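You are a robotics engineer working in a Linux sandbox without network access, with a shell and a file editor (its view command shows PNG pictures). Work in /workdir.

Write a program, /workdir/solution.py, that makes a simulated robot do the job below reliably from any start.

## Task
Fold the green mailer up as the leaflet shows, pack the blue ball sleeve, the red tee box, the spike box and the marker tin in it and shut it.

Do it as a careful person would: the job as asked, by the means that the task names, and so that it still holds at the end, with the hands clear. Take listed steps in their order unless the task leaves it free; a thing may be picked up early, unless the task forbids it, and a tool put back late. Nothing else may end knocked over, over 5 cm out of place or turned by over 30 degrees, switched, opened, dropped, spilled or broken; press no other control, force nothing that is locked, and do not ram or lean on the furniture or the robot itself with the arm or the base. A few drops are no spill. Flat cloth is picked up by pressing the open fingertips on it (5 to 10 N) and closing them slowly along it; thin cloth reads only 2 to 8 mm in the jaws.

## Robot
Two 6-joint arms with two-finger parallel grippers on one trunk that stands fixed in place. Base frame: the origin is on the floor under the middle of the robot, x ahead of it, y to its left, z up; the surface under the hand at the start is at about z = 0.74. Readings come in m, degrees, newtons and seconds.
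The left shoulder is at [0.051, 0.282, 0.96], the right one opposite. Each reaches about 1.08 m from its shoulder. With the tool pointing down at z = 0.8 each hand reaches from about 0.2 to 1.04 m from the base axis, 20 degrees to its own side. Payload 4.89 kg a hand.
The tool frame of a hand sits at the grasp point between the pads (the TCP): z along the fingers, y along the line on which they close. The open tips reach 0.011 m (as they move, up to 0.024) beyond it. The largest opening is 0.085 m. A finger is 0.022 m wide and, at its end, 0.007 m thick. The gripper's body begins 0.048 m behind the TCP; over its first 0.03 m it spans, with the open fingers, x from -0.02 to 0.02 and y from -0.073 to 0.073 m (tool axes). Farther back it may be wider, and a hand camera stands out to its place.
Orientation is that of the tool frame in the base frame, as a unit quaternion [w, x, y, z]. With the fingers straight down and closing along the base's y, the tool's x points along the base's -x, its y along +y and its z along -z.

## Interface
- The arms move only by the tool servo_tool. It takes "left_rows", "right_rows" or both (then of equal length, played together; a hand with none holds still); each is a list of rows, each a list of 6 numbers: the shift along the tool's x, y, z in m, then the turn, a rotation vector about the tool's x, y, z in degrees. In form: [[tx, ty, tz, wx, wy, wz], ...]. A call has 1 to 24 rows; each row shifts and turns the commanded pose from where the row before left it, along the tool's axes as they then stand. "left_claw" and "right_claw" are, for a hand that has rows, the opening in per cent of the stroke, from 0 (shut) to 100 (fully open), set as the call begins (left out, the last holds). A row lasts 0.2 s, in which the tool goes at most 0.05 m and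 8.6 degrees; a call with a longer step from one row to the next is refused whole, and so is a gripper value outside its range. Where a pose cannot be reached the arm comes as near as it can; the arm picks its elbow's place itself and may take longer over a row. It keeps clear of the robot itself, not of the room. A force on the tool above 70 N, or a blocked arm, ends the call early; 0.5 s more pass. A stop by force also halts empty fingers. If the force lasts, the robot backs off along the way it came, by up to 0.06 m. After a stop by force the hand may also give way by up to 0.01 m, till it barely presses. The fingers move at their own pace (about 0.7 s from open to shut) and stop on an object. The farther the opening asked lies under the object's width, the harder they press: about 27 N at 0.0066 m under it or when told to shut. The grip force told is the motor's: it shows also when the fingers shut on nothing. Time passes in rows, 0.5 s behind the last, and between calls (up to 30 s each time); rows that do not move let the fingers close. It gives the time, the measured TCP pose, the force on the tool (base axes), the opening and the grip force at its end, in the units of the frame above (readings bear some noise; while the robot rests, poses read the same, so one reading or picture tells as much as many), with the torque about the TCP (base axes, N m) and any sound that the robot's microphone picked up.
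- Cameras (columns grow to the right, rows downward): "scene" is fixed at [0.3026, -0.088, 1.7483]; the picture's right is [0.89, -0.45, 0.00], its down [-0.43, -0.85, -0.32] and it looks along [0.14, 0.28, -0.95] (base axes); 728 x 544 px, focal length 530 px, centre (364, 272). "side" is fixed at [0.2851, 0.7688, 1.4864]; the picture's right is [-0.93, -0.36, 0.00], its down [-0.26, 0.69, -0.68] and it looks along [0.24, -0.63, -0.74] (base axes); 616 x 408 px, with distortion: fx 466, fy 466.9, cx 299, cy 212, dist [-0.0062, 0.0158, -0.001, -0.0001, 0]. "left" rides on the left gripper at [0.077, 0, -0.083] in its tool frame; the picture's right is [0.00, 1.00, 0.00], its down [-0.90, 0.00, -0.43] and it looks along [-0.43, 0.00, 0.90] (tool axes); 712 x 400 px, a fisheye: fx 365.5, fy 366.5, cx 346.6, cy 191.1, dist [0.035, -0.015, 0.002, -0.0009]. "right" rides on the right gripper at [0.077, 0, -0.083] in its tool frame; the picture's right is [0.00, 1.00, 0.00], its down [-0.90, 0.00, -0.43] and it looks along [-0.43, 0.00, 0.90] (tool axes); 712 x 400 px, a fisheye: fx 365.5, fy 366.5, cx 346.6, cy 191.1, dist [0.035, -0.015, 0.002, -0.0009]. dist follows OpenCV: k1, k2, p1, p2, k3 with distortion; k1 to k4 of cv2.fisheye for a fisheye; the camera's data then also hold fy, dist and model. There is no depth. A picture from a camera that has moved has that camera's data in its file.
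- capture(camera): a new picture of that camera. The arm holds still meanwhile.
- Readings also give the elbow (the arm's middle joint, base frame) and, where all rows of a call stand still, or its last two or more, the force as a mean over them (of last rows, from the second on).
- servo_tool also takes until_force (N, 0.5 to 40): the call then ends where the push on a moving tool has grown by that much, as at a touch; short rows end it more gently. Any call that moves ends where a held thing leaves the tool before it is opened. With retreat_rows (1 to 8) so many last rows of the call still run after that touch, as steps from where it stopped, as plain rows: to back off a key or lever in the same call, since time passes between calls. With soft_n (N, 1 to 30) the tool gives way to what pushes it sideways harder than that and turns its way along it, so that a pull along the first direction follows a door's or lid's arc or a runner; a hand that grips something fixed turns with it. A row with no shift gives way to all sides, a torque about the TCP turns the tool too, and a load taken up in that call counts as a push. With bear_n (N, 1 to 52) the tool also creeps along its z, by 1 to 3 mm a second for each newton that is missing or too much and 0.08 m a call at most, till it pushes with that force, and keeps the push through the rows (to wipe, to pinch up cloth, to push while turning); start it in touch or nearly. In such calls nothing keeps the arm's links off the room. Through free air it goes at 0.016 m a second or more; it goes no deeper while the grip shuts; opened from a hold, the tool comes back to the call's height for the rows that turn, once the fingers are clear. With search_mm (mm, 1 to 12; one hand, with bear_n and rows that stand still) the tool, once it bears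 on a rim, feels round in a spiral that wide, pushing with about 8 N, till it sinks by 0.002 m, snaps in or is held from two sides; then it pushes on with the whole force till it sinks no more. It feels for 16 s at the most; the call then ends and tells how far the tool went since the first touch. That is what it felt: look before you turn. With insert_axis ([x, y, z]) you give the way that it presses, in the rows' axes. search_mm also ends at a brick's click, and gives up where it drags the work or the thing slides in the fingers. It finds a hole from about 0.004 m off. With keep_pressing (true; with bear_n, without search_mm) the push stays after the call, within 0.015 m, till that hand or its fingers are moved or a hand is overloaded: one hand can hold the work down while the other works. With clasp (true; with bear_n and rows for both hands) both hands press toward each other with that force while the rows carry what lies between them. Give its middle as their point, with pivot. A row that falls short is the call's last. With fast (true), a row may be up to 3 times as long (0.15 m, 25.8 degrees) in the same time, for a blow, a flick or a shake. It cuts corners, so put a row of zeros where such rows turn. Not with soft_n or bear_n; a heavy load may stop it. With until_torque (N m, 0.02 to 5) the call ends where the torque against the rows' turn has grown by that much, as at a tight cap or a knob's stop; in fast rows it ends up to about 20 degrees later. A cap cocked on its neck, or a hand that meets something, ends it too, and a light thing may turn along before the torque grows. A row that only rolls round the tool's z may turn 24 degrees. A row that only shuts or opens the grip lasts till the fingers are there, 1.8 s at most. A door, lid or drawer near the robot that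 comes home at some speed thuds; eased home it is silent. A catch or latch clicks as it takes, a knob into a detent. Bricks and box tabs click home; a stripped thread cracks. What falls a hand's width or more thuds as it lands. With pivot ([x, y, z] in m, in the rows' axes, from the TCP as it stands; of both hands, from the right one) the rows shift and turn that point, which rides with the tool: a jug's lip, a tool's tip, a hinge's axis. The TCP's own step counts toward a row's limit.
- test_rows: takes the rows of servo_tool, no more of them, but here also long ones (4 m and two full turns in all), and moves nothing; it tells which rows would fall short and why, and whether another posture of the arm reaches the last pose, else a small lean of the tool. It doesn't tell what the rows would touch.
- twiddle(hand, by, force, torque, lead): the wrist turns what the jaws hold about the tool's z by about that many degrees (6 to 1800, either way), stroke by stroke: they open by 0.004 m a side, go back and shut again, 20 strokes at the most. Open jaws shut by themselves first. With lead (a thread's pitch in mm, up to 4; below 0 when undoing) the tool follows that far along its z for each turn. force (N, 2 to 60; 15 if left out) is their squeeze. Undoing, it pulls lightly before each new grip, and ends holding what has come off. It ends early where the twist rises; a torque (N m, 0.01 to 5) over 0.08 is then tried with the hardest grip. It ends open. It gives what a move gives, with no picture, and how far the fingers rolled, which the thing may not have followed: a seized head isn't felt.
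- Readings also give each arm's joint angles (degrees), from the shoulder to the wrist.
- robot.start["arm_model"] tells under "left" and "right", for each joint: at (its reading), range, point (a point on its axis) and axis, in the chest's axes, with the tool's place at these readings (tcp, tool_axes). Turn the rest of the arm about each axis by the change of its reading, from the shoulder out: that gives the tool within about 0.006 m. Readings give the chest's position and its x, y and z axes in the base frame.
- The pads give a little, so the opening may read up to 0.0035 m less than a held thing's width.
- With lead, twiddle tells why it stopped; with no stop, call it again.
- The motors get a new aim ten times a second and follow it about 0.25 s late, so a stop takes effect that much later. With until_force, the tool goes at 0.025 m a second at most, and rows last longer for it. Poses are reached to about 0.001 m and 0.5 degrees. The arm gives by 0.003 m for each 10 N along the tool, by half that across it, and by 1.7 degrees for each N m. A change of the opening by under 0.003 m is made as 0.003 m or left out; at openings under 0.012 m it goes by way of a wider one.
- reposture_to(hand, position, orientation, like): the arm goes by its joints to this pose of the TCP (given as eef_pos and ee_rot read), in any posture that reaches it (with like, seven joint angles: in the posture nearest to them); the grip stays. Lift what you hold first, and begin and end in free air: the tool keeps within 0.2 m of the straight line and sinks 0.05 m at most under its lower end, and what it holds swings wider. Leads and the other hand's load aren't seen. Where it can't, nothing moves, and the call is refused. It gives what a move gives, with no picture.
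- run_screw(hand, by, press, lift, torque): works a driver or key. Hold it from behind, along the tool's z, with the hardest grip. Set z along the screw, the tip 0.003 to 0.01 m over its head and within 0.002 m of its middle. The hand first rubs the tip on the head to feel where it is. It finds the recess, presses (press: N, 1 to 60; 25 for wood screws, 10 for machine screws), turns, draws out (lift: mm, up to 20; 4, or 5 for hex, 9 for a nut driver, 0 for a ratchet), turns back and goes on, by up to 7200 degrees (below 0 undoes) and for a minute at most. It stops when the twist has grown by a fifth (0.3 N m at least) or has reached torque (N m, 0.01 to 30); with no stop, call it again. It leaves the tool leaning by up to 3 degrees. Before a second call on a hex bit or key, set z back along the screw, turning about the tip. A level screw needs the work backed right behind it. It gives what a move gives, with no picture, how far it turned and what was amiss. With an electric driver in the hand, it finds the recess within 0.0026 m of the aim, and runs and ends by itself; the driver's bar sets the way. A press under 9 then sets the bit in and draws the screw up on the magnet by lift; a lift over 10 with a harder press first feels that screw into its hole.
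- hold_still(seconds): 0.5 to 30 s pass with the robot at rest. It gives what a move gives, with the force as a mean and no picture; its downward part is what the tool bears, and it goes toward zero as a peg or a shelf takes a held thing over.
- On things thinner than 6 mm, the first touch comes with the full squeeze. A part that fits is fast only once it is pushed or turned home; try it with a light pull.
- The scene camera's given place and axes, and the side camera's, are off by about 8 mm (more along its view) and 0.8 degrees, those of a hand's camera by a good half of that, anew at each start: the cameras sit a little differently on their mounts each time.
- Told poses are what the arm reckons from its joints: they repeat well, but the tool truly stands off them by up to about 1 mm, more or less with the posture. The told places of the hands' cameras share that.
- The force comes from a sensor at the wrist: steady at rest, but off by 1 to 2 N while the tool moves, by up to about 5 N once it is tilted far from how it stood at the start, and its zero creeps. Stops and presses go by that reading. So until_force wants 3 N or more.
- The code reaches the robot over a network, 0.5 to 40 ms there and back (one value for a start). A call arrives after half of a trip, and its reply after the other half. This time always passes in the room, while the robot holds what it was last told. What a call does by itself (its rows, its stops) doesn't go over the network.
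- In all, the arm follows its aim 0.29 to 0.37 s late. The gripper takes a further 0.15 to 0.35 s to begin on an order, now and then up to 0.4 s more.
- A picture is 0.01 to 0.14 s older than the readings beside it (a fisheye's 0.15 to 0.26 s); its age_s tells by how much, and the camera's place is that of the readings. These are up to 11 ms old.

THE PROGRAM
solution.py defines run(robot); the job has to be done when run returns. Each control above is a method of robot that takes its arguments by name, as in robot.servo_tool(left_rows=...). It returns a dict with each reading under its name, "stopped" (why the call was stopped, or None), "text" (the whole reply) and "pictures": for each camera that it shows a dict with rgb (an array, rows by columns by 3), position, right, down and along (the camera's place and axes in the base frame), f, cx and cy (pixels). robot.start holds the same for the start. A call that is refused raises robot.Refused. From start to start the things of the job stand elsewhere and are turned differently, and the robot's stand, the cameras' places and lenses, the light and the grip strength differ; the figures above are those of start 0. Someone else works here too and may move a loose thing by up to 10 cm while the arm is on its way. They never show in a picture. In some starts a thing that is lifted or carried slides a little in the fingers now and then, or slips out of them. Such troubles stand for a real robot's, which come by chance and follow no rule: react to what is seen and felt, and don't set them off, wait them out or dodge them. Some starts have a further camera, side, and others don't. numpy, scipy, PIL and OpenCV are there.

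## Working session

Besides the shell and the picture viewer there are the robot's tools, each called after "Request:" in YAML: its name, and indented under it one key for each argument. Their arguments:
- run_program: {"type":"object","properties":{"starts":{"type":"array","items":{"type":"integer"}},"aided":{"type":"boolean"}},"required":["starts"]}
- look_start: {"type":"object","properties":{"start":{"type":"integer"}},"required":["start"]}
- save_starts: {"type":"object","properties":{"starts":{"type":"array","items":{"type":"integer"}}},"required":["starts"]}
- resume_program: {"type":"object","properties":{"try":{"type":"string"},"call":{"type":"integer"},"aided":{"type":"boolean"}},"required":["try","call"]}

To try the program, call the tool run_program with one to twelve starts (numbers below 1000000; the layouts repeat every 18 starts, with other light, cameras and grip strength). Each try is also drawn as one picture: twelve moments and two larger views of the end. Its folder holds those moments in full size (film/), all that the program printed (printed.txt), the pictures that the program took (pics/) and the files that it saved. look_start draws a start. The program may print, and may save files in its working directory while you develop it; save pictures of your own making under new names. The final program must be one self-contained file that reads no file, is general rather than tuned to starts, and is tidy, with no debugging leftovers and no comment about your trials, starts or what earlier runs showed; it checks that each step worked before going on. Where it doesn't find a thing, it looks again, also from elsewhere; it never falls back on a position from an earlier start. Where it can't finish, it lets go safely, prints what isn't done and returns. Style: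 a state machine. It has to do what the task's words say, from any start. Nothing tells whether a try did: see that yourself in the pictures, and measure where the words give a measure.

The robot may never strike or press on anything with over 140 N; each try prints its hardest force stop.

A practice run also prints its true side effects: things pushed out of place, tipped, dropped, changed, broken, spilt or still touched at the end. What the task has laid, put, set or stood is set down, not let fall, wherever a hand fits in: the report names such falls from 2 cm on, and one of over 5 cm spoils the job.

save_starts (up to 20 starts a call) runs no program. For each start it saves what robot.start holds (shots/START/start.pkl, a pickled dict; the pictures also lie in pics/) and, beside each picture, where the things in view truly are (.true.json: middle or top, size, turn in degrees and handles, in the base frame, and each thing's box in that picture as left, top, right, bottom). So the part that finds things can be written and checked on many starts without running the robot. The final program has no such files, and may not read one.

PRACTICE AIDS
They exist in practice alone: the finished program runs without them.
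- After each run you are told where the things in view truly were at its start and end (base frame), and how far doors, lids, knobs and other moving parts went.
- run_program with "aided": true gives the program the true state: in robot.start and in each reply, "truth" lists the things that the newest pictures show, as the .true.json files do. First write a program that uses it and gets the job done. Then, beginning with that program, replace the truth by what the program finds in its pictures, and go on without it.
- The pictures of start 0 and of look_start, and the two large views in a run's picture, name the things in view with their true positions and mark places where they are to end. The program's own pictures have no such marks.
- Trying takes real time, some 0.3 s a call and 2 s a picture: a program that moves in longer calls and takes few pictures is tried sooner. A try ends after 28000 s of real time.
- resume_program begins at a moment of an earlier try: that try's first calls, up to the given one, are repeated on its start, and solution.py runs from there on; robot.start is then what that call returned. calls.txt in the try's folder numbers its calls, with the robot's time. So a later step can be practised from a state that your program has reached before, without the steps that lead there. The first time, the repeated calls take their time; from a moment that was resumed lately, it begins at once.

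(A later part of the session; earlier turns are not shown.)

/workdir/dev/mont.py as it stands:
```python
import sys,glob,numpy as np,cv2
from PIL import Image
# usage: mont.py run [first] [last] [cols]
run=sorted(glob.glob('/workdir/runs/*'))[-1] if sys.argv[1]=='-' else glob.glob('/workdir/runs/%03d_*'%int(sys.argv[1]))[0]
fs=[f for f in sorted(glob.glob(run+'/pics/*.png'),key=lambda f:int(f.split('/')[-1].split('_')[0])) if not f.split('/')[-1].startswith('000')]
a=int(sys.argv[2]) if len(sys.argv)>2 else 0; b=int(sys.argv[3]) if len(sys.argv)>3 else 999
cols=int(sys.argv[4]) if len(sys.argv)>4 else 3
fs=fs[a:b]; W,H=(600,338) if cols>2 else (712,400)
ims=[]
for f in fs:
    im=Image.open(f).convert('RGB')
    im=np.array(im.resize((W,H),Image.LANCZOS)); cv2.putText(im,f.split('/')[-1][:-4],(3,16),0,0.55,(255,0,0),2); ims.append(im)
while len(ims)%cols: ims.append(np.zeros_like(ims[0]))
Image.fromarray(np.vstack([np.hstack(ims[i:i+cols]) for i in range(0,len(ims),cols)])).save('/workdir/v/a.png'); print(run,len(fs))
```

Request:
resume_program:
  try: "015_start4"
  call: 68
  aided: true

```text
start 4: the program ran to its end; ended at 251 s after 30 calls; force stops 0; side effects: prize box is still touched; prize box left inner is still touched; picture: runs/018_start4/film.png
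truly, at the start (base frame, m): green mailer middle [0.429, 0.252, 0.741], turned -90.0 degrees; blue ball sleeve middle [0.549, -0.045, 0.772], turned -19.0 degrees; green mailer inside top [0.433, 0.252, 0.743], turned -90.0 degrees; red tee box middle [0.524, -0.119, 0.76], turned -19.0 degrees; spike box middle [0.457, -0.178, 0.762], turned -19.0 degrees; marker tin middle [0.543, -0.207, 0.759], turned -19.0 degrees; prize goods board middle [0.524, -0.119, 0.744], turned -19.0 degrees; green mailer back wall middle [0.519, 0.252, 0.741], turned to -0.0 degrees (shut 90.0, open 0.0); green mailer right back ear middle [0.518, 0.13, 0.741], turned to 0.0 degrees (shut 90.0, open 0.0); green mailer lid middle [0.608, 0.253, 0.741], turned to -0.0 degrees (shut 90.0, open 0.0); green mailer right lid wing middle [0.608, 0.138, 0.741], turned to 0.0 degrees (shut 90.0, open 0.0); green mailer right outer wall middle [0.43, 0.118, 0.741], turned to -0.0 degrees (shut 90.0, open 0.0); green mailer right wall top middle [0.43, 0.081, 0.741], turned to 0.0 degrees (shut 90.0, open 0.0); green mailer left back ear middle [0.517, 0.375, 0.741], turned to 0.0 degrees (shut 90.0, open 0.0); green mailer tuck flap middle [0.692, 0.253, 0.741], turned to -0.0 degrees (shut 90.0, open 0.0); green mailer right inner wall middle [0.43, 0.044, 0.741], turned to 0.0 degrees (shut 90.0, open 0.0)
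truly, at the end (base frame, m): green mailer middle [0.433, 0.259, 0.741], turned -89.0 degrees; blue ball sleeve middle [0.549, -0.045, 0.772], turned -19.0 degrees; green mailer inside top [0.437, 0.259, 0.743], turned -89.0 degrees; red tee box middle [0.524, -0.119, 0.76], turned -19.0 degrees; spike box middle [0.457, -0.178, 0.762], turned -19.0 degrees; marker tin middle [0.543, -0.207, 0.759], turned -19.0 degrees; green mailer left inner wall middle [0.43, 0.378, 0.82], turned to 71.5 degrees (shut 90.0, open 0.0); green mailer right front ear middle [0.395, 0.161, 0.779], turned to 90.7 degrees (shut 90.0, open 0.0); green mailer right back ear middle [0.475, 0.161, 0.779], turned to 88.3 degrees (shut 90.0, open 0.0); green mailer right outer wall middle [0.435, 0.124, 0.742], turned to 0.2 degrees (shut 90.0, open 0.0); green mailer left wall top middle [0.43, 0.403, 0.797], turned to 19.3 degrees (shut 90.0, open 0.0); green mailer left front ear middle [0.391, 0.356, 0.779], turned to 89.4 degrees (shut 90.0, open 0.0); green mailer left back ear middle [0.472, 0.357, 0.779], turned to 89.1 degrees (shut 90.0, open 0.0); green mailer front wall middle [0.368, 0.258, 0.774], turned to 76.3 degrees (shut 90.0, open 0.0); green mailer back wall middle [0.498, 0.26, 0.774], turned to 74.4 degrees (shut 90.0, open 0.0); green mailer left lid wing middle [0.519, 0.375, 0.859], turned to 0.1 degrees (shut 90.0, open 0.0)
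truly, parts that move: green mailer back wall turns from 90 (shut) to 0 (open) degrees: -0 at the start, -0 to 74.4 on the way, 74.4 at the end; green mailer right back ear turns from 90 (shut) to 0 (open) degrees: 0 at the start, 0 to 88.5 on the way, 88.3 at the end; green mailer lid turns from 90 (shut) to 0 (open) degrees: -0 at the start, -0 to 0.8 on the way, 0.8 at the end; green mailer right lid wing turns from 90 (shut) to 0 (open) degrees: 0 at the start, 0 to 0.1 on the way, 0.1 at the end; green mailer right outer wall turns from 90 (shut) to 0 (open) degrees: -0 at the start, -0 to 0.5 on the way, 0.2 at the end; green mailer right wall top turns from 90 (shut) to 0 (open) degrees: 0 at the start, -0.5 to 0 on the way, -0.5 at the end; green mailer left back ear turns from 90 (shut) to 0 (open) degrees: 0 at the start, 0 to 89.6 on the way, 89.1 at the end; green mailer tuck flap turns from 90 (shut) to 0 (open) degrees: -0 at the start, -0.7 to -0 on the way, -0.7 at the end
#3 go t209 L [-257.5   -0.2  111.4] F[1.1 0.8 0.3] w0 R [ 51.4   0.3 109.2] F[ 0.1  0.2 -0.1] w0 B=72 F=75 eBR=88 eFR=91 | 0 0 1 y0 t0
#5 press t212 R [51.4  0.8  3.8] F[ 3.4 -2.8 17. ] w0 | 0 0 1 y0 t0
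#7 edge t216 L [-251.1   -0.3    1.7] F[-5.7  0.4  0.4] w0 | -1 0 1 y0 t0
#8 lift t220 L [-214.9   -0.    61.1] F[-5.4 -3.   9.5] w0 eBL=89 tL=5 iL=59 | 0 0 1 y0 t0
#9 free t221 L [-262.2   -0.8   66.4] F[ 1.3 -0.1  0.9] w0 tL=-0 iL=26 | 0 0 1 y0 t0
#10 at t225 L [-285.9   -0.4    9.8] F[ 0.3 -0.   0.5] w70 | 0 0 1 y0 t0
#11 s1 t228 L [-210.8   -0.4   73.2] F[-0.9 -0.5  0.6] w70 eFL=91 oL=19 tL=13 iL=69 | 0 0 1 y0 t0
#12 s2 t230 L [-166.7   -0.7   90.8] F[ 0.1 -0.5  0.7] w70 oL=45 iL=72 | 0 0 1 y0 t0
#13 s3 t232 L [-108.1   -0.    75.4] F[-0.1  0.7  1.9] w71 oL=80 iL=88 | 0 0 1 y0 t0
#14 cap side | 0 0 1 y0 t0
#15 s4 t234 L [-96.   -0.5  51.3] F[ 0.9 -0.4  2.5] w71 oL=89 tL=10 iL=112 | -1 0 1 y0 t0
#16 cap side | -1 0 1 y0 t0
#17 sq60 t235 L [-92.   -0.1  45.6] F[0.9 1.  2.1] w60 eFL=89 tL=9 iL=120 | -1 0 1 y0 t0
#18 sq50 t236 L [-87.1  -0.5  42.7] F[0.9 0.2 1.2] w50 iL=122 | -1 0 1 y0 t0
#19 sq42 t238 L [-84.1  -0.1  38.8] F[1.7 0.5 3.4] w42 tL=12 | -1 0 1 y0 t0
#20 sq34 t239 L [-85.9   0.2  34. ] F[ 7.6 -1.   6.8] w37 tL=22 iL=120 | -2 1 1 y0 t0
#21 sq26 t241 L [-87.8   0.5  31.1] F[12.6 -1.5 14.1] w34 tL=31 iL=116 | -2 1 1 y0 t0
#22 sq19 t243 L [-90.8   0.2  29.3] F[13.8 -0.8 17. ] w32 tL=35 | -4 1 1 y0 t0
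#23 sq13 t244 L [-93.    0.4  28.5] F[18.  -2.  18.9] w31 tL=37 iL=114 | -6 1 1 y0 t0
#24 shut t247 L [-93.5   0.7  28. ] F[13.3 -3.8 19.4] w30 B=74 tL=39 | -6 1 1 y0 t0
#25 cap side | -6 1 1 y0 t0
#26 open t249 L [-92.2   0.7  29. ] F[7.5 1.2 3.3] w33 F=76 tL=36 | -6 1 1 y0 t0
#28 cap side tL=19 iL=72 | -7 1 1 y0 t0
#29 cap scene | -7 1 1 y0 t0
#30 cap left | -7 1 1 y0 t0
```

```bash
cd /workdir; python3 dev/mont.py - 1 9 3
```

```text
/workdir/runs/018_start4 6
```

View /workdir/v/a.png

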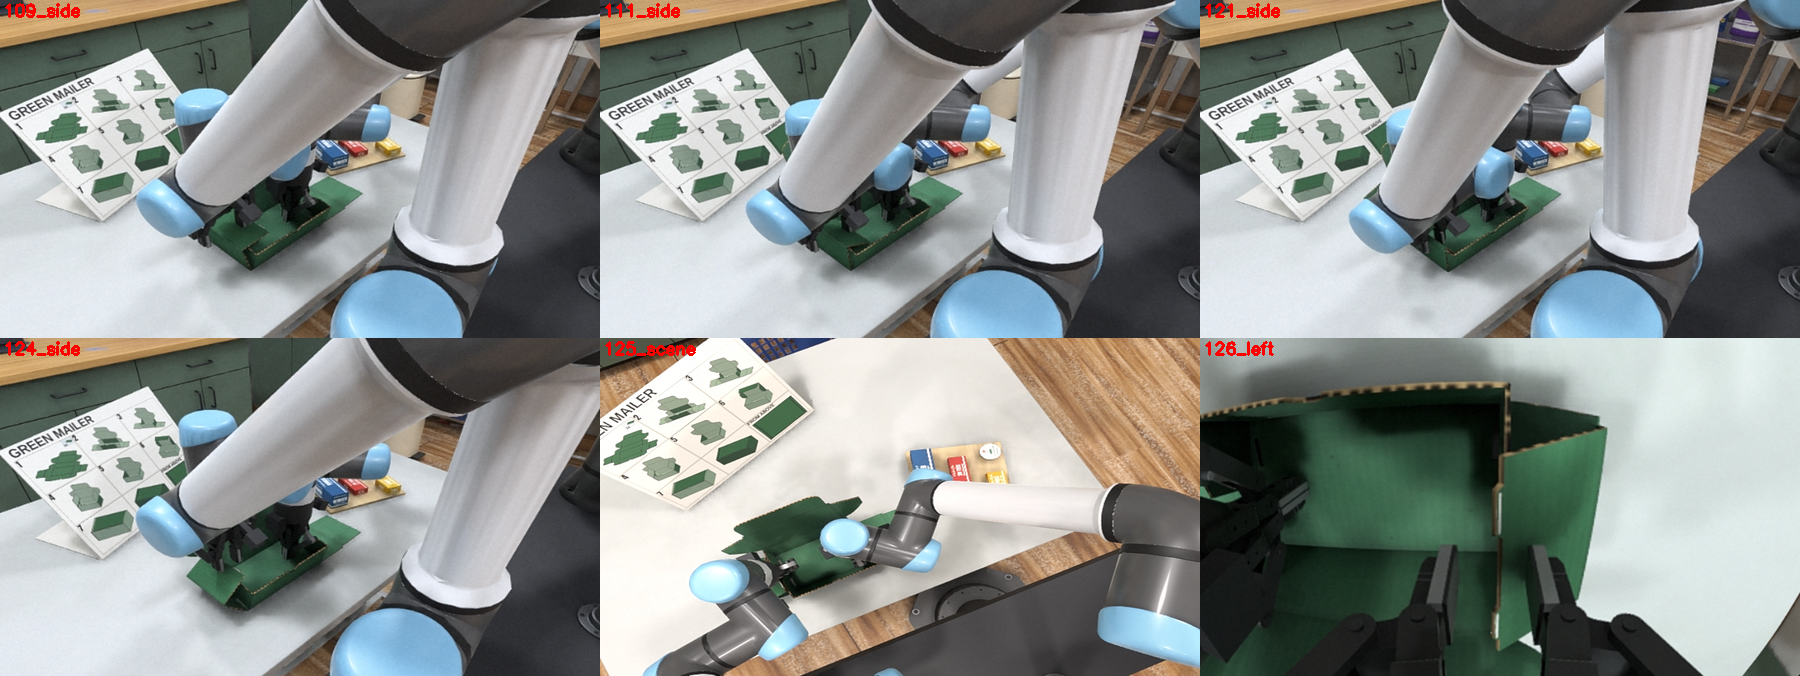

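```bash
cd /workdir; ls; ls dev runs; cat dev/lib.py dev/model.py
```

```text
__pycache__
dev
pics
runs
shots
solution.py
start0
v
dev:
cam.py
e1.py
e2.py
e3.py
e4.py
e5.py
e6.py
e7.py
ear_search.py
film.py
geo.py
layouts.pkl
lib.py
mk.sh
model.py
mont.py
prim.py
t1.py

runs:
002_start4
003_start4
004_start4
005_start4
006_start4
007_start4
008_start4
009_start4
010_start4
011_start4
012_start4
013_start4
014_start4
015_start4
016_start4
017_start4
018_start4
import numpy as np, time, json, pickle, os
from scipy.spatial.transform import Rotation as Rot
np.set_printoptions(precision=1,suppress=True,linewidth=200)
def quat_R(q): return Rot.from_quat([q[1],q[2],q[3],q[0]]).as_matrix()
def rot(ax,d):
    ax=np.array(ax,float); return Rot.from_rotvec(ax/np.linalg.norm(ax)*d,degrees=True).as_matrix()
def Rz(d): return rot([0,0,1],d)
def Ry(d): return rot([0,1,0],d)
def Rx(d): return rot([1,0,0],d)
def T(R=np.eye(3),p=(0,0,0)):
    M=np.eye(4); M[:3,:3]=R; M[:3,3]=p; return M
def inv(M): return T(M[:3,:3].T,-M[:3,:3].T@M[:3,3])
def lerp(A,B,s):
    w=Rot.from_matrix(A[:3,:3].T@B[:3,:3]).as_rotvec()
    return T(A[:3,:3]@Rot.from_rotvec(w*s).as_matrix(),A[:3,3]*(1-s)+B[:3,3]*s)
def dist(A,B):
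    return np.linalg.norm(A[:3,3]-B[:3,3]), np.degrees(Rot.from_matrix(A[:3,:3].T@B[:3,:3]).magnitude())
def reach(w):  # mm beyond the TCP at opening w mm
    return 24-(56.9-np.sqrt(57.15**2-(w/2-5.4)**2))
def ori(cam,lean=0,toward=0):
    """fingers down, camera side (tool x) at azimuth cam; wrist leaned by `lean` toward azimuth `toward` (mailer frame)"""
    R=Rz(cam)@np.diag([1.,-1,-1])
    a=np.radians(toward)
    return rot([-np.sin(a),np.cos(a),0],lean)@R
def tip(p,R,at=(0,0),w=0):
    """TCP pose (mm, mailer frame) that puts tip point `at` (tool x,y) at p"""
    return T(R,np.array(p,float)-R@np.array([at[0],at[1],reach(w)]))
def low(R,w=0):
    """height of tip centre over lowest tip corner"""
    return abs(R[2,0])*11+abs(R[2,1])*(w/2+7)
SH={'back wall':'B','front wall':'F','lid':'lid','tuck flap':'tuck','left lid wing':'wL','right lid wing':'wR','left back ear':'eBL','right back ear':'eBR','left front ear':'eFL','right front ear':'eFR','left outer wall':'oL','right outer wall':'oR','left wall top':'tL','right wall top':'tR','left inner wall':'iL','right inner wall':'iR'}
HANDS=('left','right')
class Bot:
    def __init__(s,robot):
        s.robot=robot; s.r=robot.start; s.truth={}; s.note(s.r)
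        s.cmd={h:s.meas(h) for h in HANDS}
        s.M=np.eye(4); s.n=0; s.watch=[]; s.last={}
        s.sync()
    def note(s,r):
        s.now={t['name']:t for t in r.get('truth',[])}
        s.truth.update(s.now)
    def sync(s):
        t=s.truth.get('green mailer')
        if t: s.M=T(Rz(t['yaw']),[t['centre'][0]*1000,t['centre'][1]*1000,740])
    def meas(s,h): return T(quat_R(s.r[h+'_ee_rot']),np.array(s.r[h+'_eef_pos'])*1000)
    def cur(s,h): return inv(s.M)@s.cmd[h]
    def act(s,h): return inv(s.M)@s.meas(h)
    def tipnow(s,h,at=(0,0)):
        return (s.act(h)@np.array([at[0],at[1],reach(s.r[h+'_gripper_width']*1000),1]))[:3]
    def force(s,h): return s.M[:3,:3].T@np.array(s.r[h+'_contact_force'])
    def angles(s):
        o=[]
        for n,k in SH.items():
            t=s.now.get('green mailer '+n)
            if t and abs(t['now']-s.last.get(k,0))>=1.5: o.append('%s=%.0f'%(k,t['now'])); s.last[k]=t['now']
            if not t and k in s.watch: o.append(k+'?')
        t=s.now.get('green mailer')
        if t:
            p=(inv(s.M)@np.append(np.array(t['centre'])*1000,1))[:3]
            o.append('| %.0f %.0f %.0f y%.0f t%s'%(*p,t['yaw']-np.degrees(np.arctan2(s.M[1,0],s.M[0,0])),t.get('tilt')))
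        return ' '.join(o)
    def log(s,tag,hs=HANDS):
        x=[l for l in s.r['text'].split('\n') if not l.startswith(('t:','left_','right_','chest','left joints','right joints'))]
        print('#%d'%s.n,tag,'t%.0f'%s.r['t'],*['%s %s F%s w%.0f'%(h[0].upper(),s.tipnow(h),s.force(h),s.r[h+'_gripper_width']*1000) for h in hs],s.angles(),*[l[:160] for l in x],flush=True)
    def move(s,left=None,right=None,lw=None,rw=None,step=40,turn=8,tag='',hold=0,**kw):
        P={h:([p] if isinstance(p,np.ndarray) else list(p)) for h,p in (('left',left),('right',right)) if p is not None}
        for h,w in (('left',lw),('right',rw)):
            if w is not None and h not in P: P[h]=[s.cur(h)]
        n=max(len(p) for p in P.values())
        for h in P: P[h]=[s.cmd[h]]+[s.M@p for p in P[h]]+[s.M@P[h][-1]]*(n-len(P[h]))
        Q={h:[] for h in P}
        for i in range(n):
            k=int(max([1]+[np.ceil(max(d/step,a/turn)-1e-6) for d,a in (dist(P[h][i],P[h][i+1]) for h in P)]))
            for h in P: Q[h]+=[lerp(P[h][i],P[h][i+1],(j+1)/k) for j in range(k)]
        for h in P: Q[h]+=[Q[h][-1]]*hold
        N=len(next(iter(Q.values())))
        for i in range(0,N,24):
            a={}
            for h in Q:
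                rows=[];A=s.cmd[h]
                for B in Q[h][i:i+24]:
                    D=inv(A)@B; A=B
                    rows.append([float(x) for x in list(D[:3,3]/1000)+list(Rot.from_matrix(D[:3,:3]).as_rotvec(degrees=True))])
                a[h+'_rows']=rows; s.cmd[h]=A
                w=lw if h=='left' else rw
                if w is not None and i==0: a[h+'_claw']=float(np.clip(w/85*100,0,100))
            s.r=s.robot.servo_tool(**a,**kw); s.n+=1; s.note(s.r)
            if s.r['stopped'] or 'out of reach' in s.r['text']:
                for h in Q: s.cmd[h]=s.meas(h)
                break
        if tag is not None: s.log(tag,list(P))
        return s.r['stopped']
    def wait(s,t,tag='wait'):
        s.r=s.robot.hold_still(seconds=t); s.n+=1; s.note(s.r); s.log(tag,[])
    def cap(s,*cams):
        for c in cams:
            r=s.robot.capture(camera=c); s.n+=1; s.note(r); print('#%d'%s.n,'cap',c,s.angles(),flush=True)
        return r['pictures'][c]
    def shift(s,h,d):
        A=s.cur(h); A[:3,3]+=d; return A
    def drift(s):
        for h in HANDS: print('  drift',h,(s.meas(h)-s.cmd[h])[:3,3],'%.2f'%dist(s.meas(h),s.cmd[h])[1],np.array(s.r[h+'_joint angles']))
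def mirror(P): return [(-u,v) for u,v in P][::-1]
def flipv(P): return [(u,-v) for u,v in P][::-1]
def rect(u0,u1,v0,v1): return [(u0,v0),(u1,v0),(u1,v1),(u0,v1)]
EAR=[(97.5,59.5),(149,59.5),(149,104),(124,118),(97.5,120)]
WING=[(90,125),(104,129),(118,138),(132,152),(146,173),(146,205),(90,226)]
PANELS={'base':(None,None,None,rect(-100.5,100.5,-56.5,56.5)),
 'F':('base',(0,-56.5),(0,-1),rect(-97.5,97.5,-121.5,-56.5)),
 'B':('base',(0,56.5),(0,1),rect(-97.5,97.5,56.5,123)),
 'lid':('B',(0,123),(0,1),rect(-90,90,123,233)),
 'tuck':('lid',(0,233),(0,1),[(-84.5,233),(84.5,233),(84.5,275),(79,287),(67,292),(-67,292),(-79,287),(-84.5,275)])}
for _s,_k in ((1,'R'),(-1,'L')):
    _m=(lambda P:P) if _s>0 else mirror
    PANELS['eB'+_k]=('B',(97.5*_s,0),(_s,0),_m(EAR))
    PANELS['eF'+_k]=('F',(97.5*_s,0),(_s,0),_m(flipv(EAR)))
    PANELS['w'+_k]=('lid',(90*_s,0),(_s,0),_m(WING))
    PANELS['o'+_k]=('base',(100.5*_s,0),(_s,0),_m(rect(100.5,168,-57.5,57.5)))
    PANELS['t'+_k]=('o'+_k,(168*_s,0),(_s,0),_m(rect(168,175,-56,56)))
    PANELS['i'+_k]=('t'+_k,(175*_s,0),(_s,0),_m([(175,-54),(237.5,-50.5),(237.5,50.5),(175,54)]))
def frames(A):
    """4x4 of each panel: flat blank coordinates (u,v,0 = mid-plane) -> mailer frame"""
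    F={}
    for n,(par,p,o,poly) in PANELS.items():
        if par is None: F[n]=T(p=(0,0,1.5)); continue
        R=rot([o[1],-o[0],0],A.get(n,0)+1e-9); p=np.array([p[0],p[1],0.])
        F[n]=F[par]@T(R,p-R@p)
    return F
def pt(A,n,u,v,h=0): return (frames(A)[n]@[u,v,h,1])[:3]
```

```bash
cd /workdir; cat dev/prim.py dev/e5.py dev/e7.py; cat dev/geo.py dev/mk.sh dev/mont.py dev/film.py dev/cam.py
```

```text
def d2(a): a=np.radians(a); return np.array([np.cos(a),np.sin(a)])
def chain_pt(lens,angs,s=None):
    """point on the outer face of a chain (out, up) at length s from the first hinge; also its direction"""
    p=np.array([0,1.5]);a=0
    if s is None: s=sum(lens)
    for i,(L,t) in enumerate(zip(lens,angs)):
        a+=t
        if s<=L or i==len(lens)-1: return p+d2(a)*s+1.5*d2(a-90),a
        p=p+d2(a)*L; s-=L
def plane_pose(hinge,az,q,lean,cam_out):
    """leading bottom edge of the shut tip at q=(out,up) in the fold plane; az = outward azimuth; lean>0 outward"""
    R=ori(az if cam_out else az+180,lean,az)
    o=d2(az)
    p=[hinge[0]+o[0]*q[0],hinge[1]+o[1]*q[0],q[1]]
    return tip(p,R,at=(-11 if cam_out else 11,0))
def press(b,h,p,R,w,depth=7,other=None):
    b.move(**{h:tip([p[0],p[1],p[2]+low(R,w)+4],R,w=w)},tag=None)
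    b.move(**{h:tip([p[0],p[1],p[2]+low(R,w)-depth],R,w=w)},step=3,hold=2,tag='press')
def catch(b,h,hinge,az,L,cam_out,over=1.5):
    P=lambda q:plane_pose(hinge,az,q,0,cam_out)
    b.move(**{h:[P([L+6,30]),P([L+6,4])]},tag=None)
    b.move(**{h:P([L+6,-1.0])},step=2,hold=2,tag='table')
    b.move(**{h:[P([L+5,0.3]),P([L-over,0.3])]},step=2,hold=2,tag='edge')
def nick(b,h,hinge,az,L,cam_out,upto=62,over=2.5,more=1.5,lean=-5):
    """lift a single flat flap by its edge till its crease takes a set"""
    P=lambda q,l=lean:plane_pose(hinge,az,np.array(q,float),l,cam_out)
    b.move(**{h:[P([L+6,30]),P([L+6,4])]},tag=None)
    b.move(**{h:P([L+6,-1.0])},step=2,hold=1,tag=None)
    b.move(**{h:[P([L+3,-0.2]),P([L-over,-0.2])]},step=2,hold=1,tag='edge')
    path=[]
    for a in np.linspace(0,upto,13)[1:]:
        r=L-over-more*a/upto
        path.append(P(np.array([0,1.5])+r*d2(a)+1.2*d2(a-90)))
    b.move(**{h:path},hold=0,tag='nick')
    q=np.array([0,1.5])+(L+8)*d2(upto-4)
    b.move(**{h:[P(q),P([L+10,q[1]])]},tag='free')
def lift_edge(b,h,hinge,az,L,cam_out,upto,lean0,lean1,over=2.5,more=1.5,tag='lift',first=False,free=True):
    P=lambda q,l:plane_pose(hinge,az,np.array(q,float),l,cam_out)
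    if first: b.move(**{h:P([L+7,40],lean0)},tag=None)
    b.move(**{h:[P([L+7,4],lean0)]},tag=None)
    path=[P([L+6,1.5],lean0),P([L+5,-0.6],lean0),P([L+3,-0.6],lean0),P([L+1,-0.6],lean0),P([L-1,-0.6],lean0),P([L-over,-0.6],lean0),P([L-over,-0.6],lean0)]
    b.move(**{h:path},step=3,hold=0,tag='edge')
    path=[]
    for a in np.linspace(0,upto,int(upto/4)+1)[1:]:
        r=L-over-more*a/upto
        path.append(P(np.array([0,1.5])+r*d2(a)+2.1*d2(a-90),lean0+(lean1-lean0)*a/upto))
    b.move(**{h:path},hold=0,tag=tag)
    if free:
        q=np.array([0,1.5])+(L+8)*d2(upto-4)
        b.move(**{h:[P(q,lean1),P([L+8,q[1]],lean1)]},tag='free')
def hinge_pt(lens,angs):
    p=np.array([0,1.5]);a=0
    for L,t in zip(lens,angs):
        a+=t; p=p+d2(a)*L
    return p
def tuck_pose(u,B,lid,th,s=55,dr=0):
    """TCP pinching the tuck, whose absolute direction is th"""
    q=hinge_pt((66.5,110),(B,lid)); e=q-[0,1.5]; q=q+dr*e/np.linalg.norm(e)+s*d2(th)
    return T(ori(180,90-th,90),[u,56.5+q[0],q[1]])
def keys(f,K,n=4):
    P=[]
    for k0,k1 in zip(K[:-1],K[1:]):
        for s in np.linspace(0,1,n+1)[1:]: P.append(f(*(np.array(k0,float)*(1-s)+np.array(k1,float)*s)))
    return P
def hold_on(b,h,p,R,w,depth,z=90):
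    b.move(**{h:[b.shift(h,[0,0,max(0,z-b.tipnow(h)[2])]),tip([p[0],p[1],z],R,w=w)],h[0]+'w':w},tag=None)
    press(b,h,[p[0],p[1],3],R,w,depth)
def up(b,h,z=120): b.move(**{h:b.shift(h,[0,0,max(0,z-b.tipnow(h)[2])])},tag=None)
def ear_pose(s,f,e,wall=83,gap=0,r=40,z=24):
    """s=+1 right, f=+1 back"""
    Tn=frames({'B':wall,'F':wall,('eB' if f>0 else 'eF')+('R' if s>0 else 'L'):e})[('eB' if f>0 else 'eF')+('R' if s>0 else 'L')]
    p=(Tn@[s*(97.5+r),f*(56.5+z),-1.5-gap,1])[:3]; n=-Tn[:3,2]
    k=np.clip((e-80)/65,0,1)
    if f>0: lean,tw,cam=38-8*k,-55*k,-45-45*k
    else: lean,tw,cam=20,0,-45-45*k
    if s<0: tw,cam=180-tw,180-cam
    R=ori(cam,lean,tw)
    return tip(p+n*(abs(n@R[:,0])*11+abs(n@R[:,1])*7),R)
def ear(b,h,s,f,upto=158):
    E=lambda e,gap=0:ear_pose(s,f,e,gap=gap)
    A=E(0,14); pre=A.copy(); pre[:3,3]+=[s*45,0,0]; hi=pre.copy(); hi[2,3]+=90
    b.move(**{h:[hi,pre,A]},tag=None)
    b.move(**{h:keys(E,[(0,),(upto,)],15)},hold=2,tag='ear'); b.wait(10)
    P=keys(E,[(upto,0),(85,6)],6); Q=P[-1].copy(); Q[:3,3]+=[s*30,0,0]; Z=Q.copy(); Z[2,3]+=90
    b.move(**{h:P+[Q,Z]},tag='off')
def nick1(b,h,hinge,az,L,cam_out,upto=72,lean=-8,over=2.5,more=2.5,dwell=5):
    P=lambda q:plane_pose(hinge,az,np.array(q,float),lean,cam_out)
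    b.move(**{h:[P([L+7,40]),P([L+7,4])]},tag=None)
    b.move(**{h:[P([L+6,1.5]),P([L+5,-0.3]),P([L+1,-0.3]),P([L-over,-0.3]),P([L-over,-0.3])]},step=2,tag='edge')
    f=lambda a:P(np.array([0,1.5])+(L-over-more*a/upto)*d2(a)+1.8*d2(a-90))
    b.move(**{h:keys(f,[(0,),(upto,)],18)},tag='lift')
    if dwell: b.wait(dwell)
    q=np.array([0,1.5])+(L+8)*d2(upto-6)
    b.move(**{h:[P(q),P([L+10,q[1]])]},tag='free')
def side_pose(s,o,phi,along,w,corner,drop=0,dz=0,do=0):
    """inner finger's back corner (corner=7) or pad corner (0) on the outer face of the inner wall"""
    q,a=chain_pt((67.5,7,65.5),(o,phi/2,phi/2),74.5+along)
    out=100.5+q[0]+corner+w/2+do
    return tip([s*out,0,q[1]-drop+dz],ori(-90),w=w)
def side_nick(b,h,s):
    g='left' if h=='right' else 'right'
    az=0 if s>0 else 180
    up(b,g,110);up(b,h,110)
    R=ori(az+180,6,az+180)
    b.move(**{g:[tip([-s*150,-20,110],ori(-90)),tip([-s*52,0,110],R)],g[0]+'w':0,
       h:[plane_pose((s*175,0),az,[72,110],-8,True)],h[0]+'w':0},tag='go')
    press(b,g,[-s*52,0,3],R,0,8); b.sync()
    nick1(b,h,(s*175,0),az,65.5,True,dwell=0,upto=66)
def side_roll(b,h,s,w=70):
    S=lambda *a,**k:side_pose(s,*a,**k)
    A=S(0,18,65.5,w,7,drop=12,do=6); Z=A.copy(); Z[2,3]+=70
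    b.move(**{h:[Z,A],h[0]+'w':w},tag='at')
    f=lambda o,phi,drop:S(o,phi,65.5,w,7,drop=drop,do=-1.0)
    b.move(**{h:keys(f,[(0,20,14),(0,35,22),(3,52,23),(11,64,23),(20,70,23)],3)},hold=1,tag='s1')
    f=lambda o,phi,al:S(o,phi,al,w,7)
    b.move(**{h:keys(f,[(20,70,42.5),(45,82,42)],4)},hold=1,tag='s2')
    b.move(**{h:keys(f,[(45,82,42),(70,94,42),(80,100,42)],3)},hold=1,tag='s3')
    b.cap('side')
    f=lambda o,phi,al:S(o,phi,al,w,0)
    b.move(**{h:keys(f,[(80,100,35),(87,110,37),(90,125,40)],3)},hold=1,tag='s4')
    b.cap('side')
    for ww,ui,z in ((60,62,45),(50,62,43),(42,63,38),(34,71,31),(26,78,26),(19,85,23),(13,91,22)):
        b.move(**{h:tip([s*(ui+ww/2),0,z],ori(-90),w=ww),h[0]+'w':ww},hold=2,step=5,tag='sq%d'%ww)
    b.move(**{h:tip([s*97,0,21],ori(-90),w=10),h[0]+'w':5},hold=4,tag='shut')
    b.cap('side')
    b.move(**{h[0]+'w':30},hold=4,tag='open')
    up(b,h,100)
def run(robot):
    b=Bot(robot)
    # front wall
    H=(20,-56.5)
    b.move(right=plane_pose(H,-90,[72,80],-20,True),left=tip([10,45,90],ori(135,35,135)),lw=0,rw=0,tag='go')
    press(b,'left',[20,45,3],ori(135,35,135),0,12)
    H=(28,-56.5)
    lift_edge(b,'right',H,-90,65,True,24,-20,-20,first=True)
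    lift_edge(b,'right',H,-90,65,True,56,-10,-10,free=False)
    def FP(a,s,lean): return plane_pose(H,-90,chain_pt([65],[a],s)[0],lean,True)
    def FE(a,drop): return plane_pose(H,-90,chain_pt([65],[a],65)[0]-[0,drop],0,True)
    b.move(right=[plane_pose(H,-90,[66,50],0,True),plane_pose(H,-90,[66,12],0,True)],tag='re')
    b.move(right=keys(FE,[(25,16),(90,14)],8)+keys(FP,[(90,51,0),(142,53,5)],6),hold=2,tag='F'); b.wait(12)
    b.move(right=keys(FP,[(142,53,5),(70,56,10)],6),tag='back')
    up(b,'right',130);up(b,'left',130); b.sync()
    # tuck
    H=(-20,56.5); R2=ori(-45,35,-45)
    b.move(left=plane_pose(H,90,[235.5+6,130],0,False),right=tip([-10,160,130],R2),tag='go')
    press(b,'right',[-10,160,3],R2,0,12)
    lift_edge(b,'left',(-20,233),90,60,False,24,-20,-20,first=True)
    lift_edge(b,'left',(-20,233),90,60,False,56,-10,-10)
    RR=ori(0,10,0); V=ori(180); u=40; w=70
    b.move(right=[b.shift('right',[0,0,110]),tip([195,0,120],RR,w=80)],rw=80,left=[b.shift('left',[0,0,30]),tip([u,296-w/2,80],V,w=w)],lw=w,tag='go')
    press(b,'right',[195,0,3],RR,80,9); b.sync()
    b.move(left=[tip([u,296-w/2,10],V,w=w)],tag='down')
    f=lambda a,dz:tip([u,233+60*np.cos(np.radians(a))+1.5-w/2,1.5+60*np.sin(np.radians(a))-dz],V,w=w)
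    b.move(left=keys(f,[(20,12),(25,17),(85,25)],5),step=8,hold=1,tag='raise')
    b.move(left=tuck_pose(u,0,0,90),lw=0,hold=5,tag='pinch')
    TP=lambda *a,**k:tuck_pose(u,*a,**k)
    b.move(left=keys(TP,[(0,0,90),(15,6,90),(60,8,92)]),hold=1,tag='a')
    b.move(left=keys(TP,[(60,8,92),(105,6,92)],6),hold=1,tag='b')
    b.move(left=keys(TP,[(105,6,92),(141,6,98)],6),hold=2,tag='c'); b.wait(12)
    b.move(left=keys(TP,[(141,6,98),(82,2,105),(82,2,85)],6),hold=2,tag='d')
    b.move(lw=50,hold=4,tag='open')
    b.move(left=b.shift('left',[0,0,60]),tag='up')
    b.cap('side'); b.sync()
    b.move(left=[b.shift('left',[-220,0,0])],lw=0,tag=None)
    ear(b,'left',-1,1); ear(b,'left',-1,-1)
    up(b,'right',120)
    hold_on(b,'left',[-195,0],ori(180,10,180),80,9); b.sync()
    b.move(rw=0,tag=None)
    ear(b,'right',1,1); ear(b,'right',1,-1)
    b.cap('side','scene','right')
    b.drift()
def run(robot):
    b=Bot(robot)
    side_nick(b,'left',-1)
    side_roll(b,'left',-1)
    b.cap('side','scene','left')
import numpy as np, pickle, json, cv2
exec(open('/workdir/dev/lib.py').read()); exec(open('/workdir/dev/model.py').read())
def boxpts(x,y,z,step=4):
    g=[np.linspace(a,b,max(2,int(abs(b-a)/step)+1)) for a,b in (x,y,z)]
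    G=np.stack(np.meshgrid(*g,indexing='ij'),-1); m=np.zeros(G.shape[:3],bool)
    m[[0,-1]]=1;m[:,[0,-1]]=1;m[:,:,[0,-1]]=1
    return G[m]
def bar(a,b,r,hx):
    a=np.array(a,float);b=np.array(b,float);L=np.linalg.norm(b-a);d=(b-a)/L;n=np.array([-d[1],d[0]])
    P=boxpts((-hx,hx),(-r,r),(-r*.7,L+r*.7),5); q=a+P[:,1:2]*n+P[:,2:3]*d
    return np.c_[P[:,0],q]
def cyl(r,z0,z1,step=8):
    a=np.linspace(0,2*np.pi,int(2*np.pi*r/step),endpoint=False)
    return np.array([[r*np.cos(t),r*np.sin(t),z] for z in np.arange(z0,z1+1,step) for t in a])
_H={}
def hand(w):
    """dict part -> points in tool frame"""
    w=round(w)
    if w in _H: return _H[w]
    yf=w/2+7.5; zf=reach(w)-44.5; q=np.radians(46*(1-w/85)-7); de=(30.6+31.7*np.cos(q),54.9-138.4+31.7*np.sin(q))
    pad=boxpts((-11,11),(w/2,w/2+7),(zf+7,zf+44.5),3.5)
    link=np.vstack([bar((yf,zf),(yf+18,zf-6.5),6,13.5),bar((w/2+8,zf+16),(yf+6,zf),4,11),bar((yf+18,zf-6.5),de,5.5,13),bar((30.6,-83.5),de,6,13),bar((13.2,-77.5),(yf,zf),5,19.5)])
    body=np.vstack([cyl(37.5,-142,-104),boxpts((-30,30),(-42,42),(-104,-76),6),boxpts((-19,19),(-20,20),(-76,-64),6)])
    c=boxpts((-21,21),(-21,21),(-24,2),6)@Ry(-25.5).T+[77,0,-83]
    cam=np.vstack([c,boxpts((35,85),(-6,6),(-118,-104),6)])
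    m=np.array([1,-1,1])
    _H[w]={'pad+':pad,'pad-':pad*m,'link':np.vstack([link,link*m]),'body':np.vstack([body,cyl(45,-290,-142,12)]),'cam':cam}
    return _H[w]
def panel_dist(P,Tn,poly):
    Q=(P-Tn[:3,3])@Tn[:3,:3]; poly=np.array(poly,float); e=np.roll(poly,-1,0)-poly
    n=np.c_[e[:,1],-e[:,0]]; n/=np.linalg.norm(n,axis=1)[:,None]
    d=((Q[:,None,:2]-poly)*n).sum(-1).max(1); h=abs(Q[:,2])-1.5
    return np.where((d<0)&(h<0),np.maximum(d,h),np.hypot(np.maximum(d,0),np.maximum(h,0)))
def clear(X,w,A,lim=12,skip=()):
    out={};F=frames(A)
    for part,P in hand(w).items():
        P=P@X[:3,:3].T+X[:3,3]
        for n in PANELS:
            if n in skip: continue
            d=panel_dist(P,F[n],PANELS[n][3]).min()
            if d<lim: out[part+':'+n]=round(d,1)
        if P[:,2].min()<lim: out[part+':table']=round(P[:,2].min(),1)
    return out
def handhand(X,w,Y,v):
    from scipy.spatial import cKDTree
    P=np.vstack(list(hand(w).values()))@X[:3,:3].T+X[:3,3];Q=np.vstack(list(hand(v).values()))@Y[:3,:3].T+Y[:3,3]
    return cKDTree(P).query(Q[::2])[0].min()
def draw(A,hands,views=((0,0),(90,0),(0,90),(35,30)),sc=1.0,c=(0,0,90),size=(460,400)):
    ims=[]
    for az,el in views:
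        R=Rz(az); r=R@[1,0,0]; f=R@Rx(-el)@[0,1,0]; up=np.cross(r,f)
        pr=lambda P:np.c_[size[0]/2+sc*(P-c)@r,size[1]/2-sc*(P-c)@up].astype(np.int32)
        im=np.full((size[1],size[0],3),255,np.uint8)
        for (X,w),col in zip(hands,((200,0,0),(0,0,200),(200,120,0),(120,0,200))):
            for p in pr(np.vstack(list(hand(w).values()))@X[:3,:3].T+X[:3,3]):
                if 0<=p[0]<size[0] and 0<=p[1]<size[1]: im[p[1],p[0]]=col
        for n,Tn in frames(A).items():
            P=np.array([[u,v,0] for u,v in PANELS[n][3]])@Tn[:3,:3].T+Tn[:3,3]
            cv2.polylines(im,[pr(P)],True,(0,140,0),1,cv2.LINE_AA)
        ims.append(im)
    return np.hstack(ims)
# ---- arm
_S=pickle.load(open('/workdir/shots/4/start.pkl','rb'))['arm_model']
def arm_fk(h,q):
    m=_S[h]; G=np.eye(4); pts=[];ax=[]
    for i in range(7):
        p=np.array(m['point'][i])*1000+[0,0,960]; a=np.array(m['axis'][i])
        pts.append((G@np.append(p,1))[:3]); ax.append(G[:3,:3]@a)
        if i==2: continue
        R=rot(a,q[i]-m['at'][i]+1e-12); G=G@T(R,p-R@p)
    return G@T(np.array(m['tool_axes']).T,np.array(m['tcp'])*1000+[0,0,960]),np.array(pts),np.array(ax)
def arm_ik(h,X):
    """joint angles in the start's posture, or None"""
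    s=1 if h=='left' else -1
    z=X[:3,2]; W=X[:3,3]-242.1*z; d=W[:2]-[60,420*s]; r=np.hypot(*d)
    if r<135: return None
    az=np.arctan2(d[1],d[0])+s*np.arcsin(134/r)
    e=np.array([np.cos(az),np.sin(az),0]); n=np.array([-e[1],e[0],0])
    a=np.cross(z,n); a=a/np.linalg.norm(a)
    P=W-100*a; x=(P-[60,420*s,0])@e; y=P[2]-960; D=np.hypot(x,y)
    c=(D*D-425**2-392.2**2)/(2*425*392.2)
    if abs(c)>1: return None
    el=np.arccos(c); sh=np.arctan2(x,y)-np.arctan2(392.2*np.sin(el),425+392.2*np.cos(el))
    w1=np.degrees(sh+el-np.arctan2(-a[2],a@e))
    w2=90+s*np.degrees(np.arcsin(z@n))
    q=np.array([-s*np.degrees(az),np.degrees(sh),0,np.degrees(el),w1,w2,0])
    Y=arm_fk(h,q)[0]; D=Y[:3,:3].T@X[:3,:3]; q[6]=-s*np.degrees(np.arctan2(D[1,0],D[0,0]))
    return q
if __name__=='__main__':
    for h in HANDS:
        for q in ([10,20,0,90,100,70,30],[35.8,34.3,0,112.6,153,81.6,-53.7],[2.7,34.3,0,61,59.2,88.4,-87.8]):
            X=arm_fk(h,q)[0]; print(h,q,arm_ik(h,X))
    from PIL import Image
    Image.fromarray(draw(dict(B=90,F=90,eBL=90,eFL=90,oL=90,tL=60,iL=60),[(tip([-50,0,45],ori(-90),w=55),55),(tip([195,0,3],ori(0,10,0)),0)])).save('/workdir/v/a.png')
#!/bin/bash
cat /workdir/dev/lib.py "$@" > /workdir/solution.py; python3 -m py_compile /workdir/solution.py
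echo 'print("\n"*0,end="")' >/dev/null
import sys,glob,numpy as np,cv2
from PIL import Image
# usage: mont.py run [first] [last] [cols]
run=sorted(glob.glob('/workdir/runs/*'))[-1] if sys.argv[1]=='-' else glob.glob('/workdir/runs/%03d_*'%int(sys.argv[1]))[0]
fs=[f for f in sorted(glob.glob(run+'/pics/*.png'),key=lambda f:int(f.split('/')[-1].split('_')[0])) if not f.split('/')[-1].startswith('000')]
a=int(sys.argv[2]) if len(sys.argv)>2 else 0; b=int(sys.argv[3]) if len(sys.argv)>3 else 999
cols=int(sys.argv[4]) if len(sys.argv)>4 else 3
fs=fs[a:b]; W,H=(600,338) if cols>2 else (712,400)
ims=[]
for f in fs:
    im=Image.open(f).convert('RGB')
    im=np.array(im.resize((W,H),Image.LANCZOS)); cv2.putText(im,f.split('/')[-1][:-4],(3,16),0,0.55,(255,0,0),2); ims.append(im)
while len(ims)%cols: ims.append(np.zeros_like(ims[0]))
Image.fromarray(np.vstack([np.hstack(ims[i:i+cols]) for i in range(0,len(ims),cols)])).save('/workdir/v/a.png'); print(run,len(fs))
import sys,glob,numpy as np,cv2
from PIL import Image
run=sorted(glob.glob('/workdir/runs/*'))[-1] if sys.argv[1]=='-' else glob.glob('/workdir/runs/%03d_*'%int(sys.argv[1]))[0]
fs=sorted(glob.glob(run+'/film/*.png'))
box=tuple(map(int,sys.argv[2].split(','))) if len(sys.argv)>2 else None
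ims=[]
for f in fs:
    im=Image.open(f).convert('RGB')
    if box: im=im.crop(box)
    im=np.array(im.resize((400,int(400*im.size[1]/im.size[0])),Image.LANCZOS)); cv2.putText(im,f.split('/')[-1][:-4],(3,16),0,0.55,(255,0,0),2); ims.append(im)
Image.fromarray(np.vstack([np.hstack(ims[i:i+4]) for i in range(0,len(ims),4)])).save('/workdir/v/a.png')
import numpy as np, json, cv2
from PIL import Image
def load(path):
    c=json.load(open(path[:-4]+'.json'))
    for k in ('position','right','down','along','dist'):
        if k in c: c[k]=np.array(c[k],float)
    c['rgb']=np.array(Image.open(path).convert('RGB'))
    return c
def project(c,P):
    P=np.asarray(P,float)
    Q=(P-c['position'])@np.array([c['right'],c['down'],c['along']]).T
    x,y,z=Q[...,0],Q[...,1],Q[...,2]
    m=c.get('model')
    if m=='fisheye':
        r=np.hypot(x,y)+1e-12; th=np.arctan2(r,z); k=c['dist']; t2=th*th
        d=th*(1+t2*(k[0]+t2*(k[1]+t2*(k[2]+t2*k[3]))))
        a,b=x/r*d,y/r*d
    else:
        a,b=x/z,y/z
        if m=='radial':
            k1,k2,p1,p2,k3=c['dist']; r2=a*a+b*b; g=1+r2*(k1+r2*(k2+r2*k3))
            a,b=a*g+2*p1*a*b+p2*(r2+2*a*a), b*g+p1*(r2+2*b*b)+2*p2*a*b
    return np.stack([c['cx']+c['f']*a,c['cy']+c.get('fy',c['f'])*b],-1)
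```

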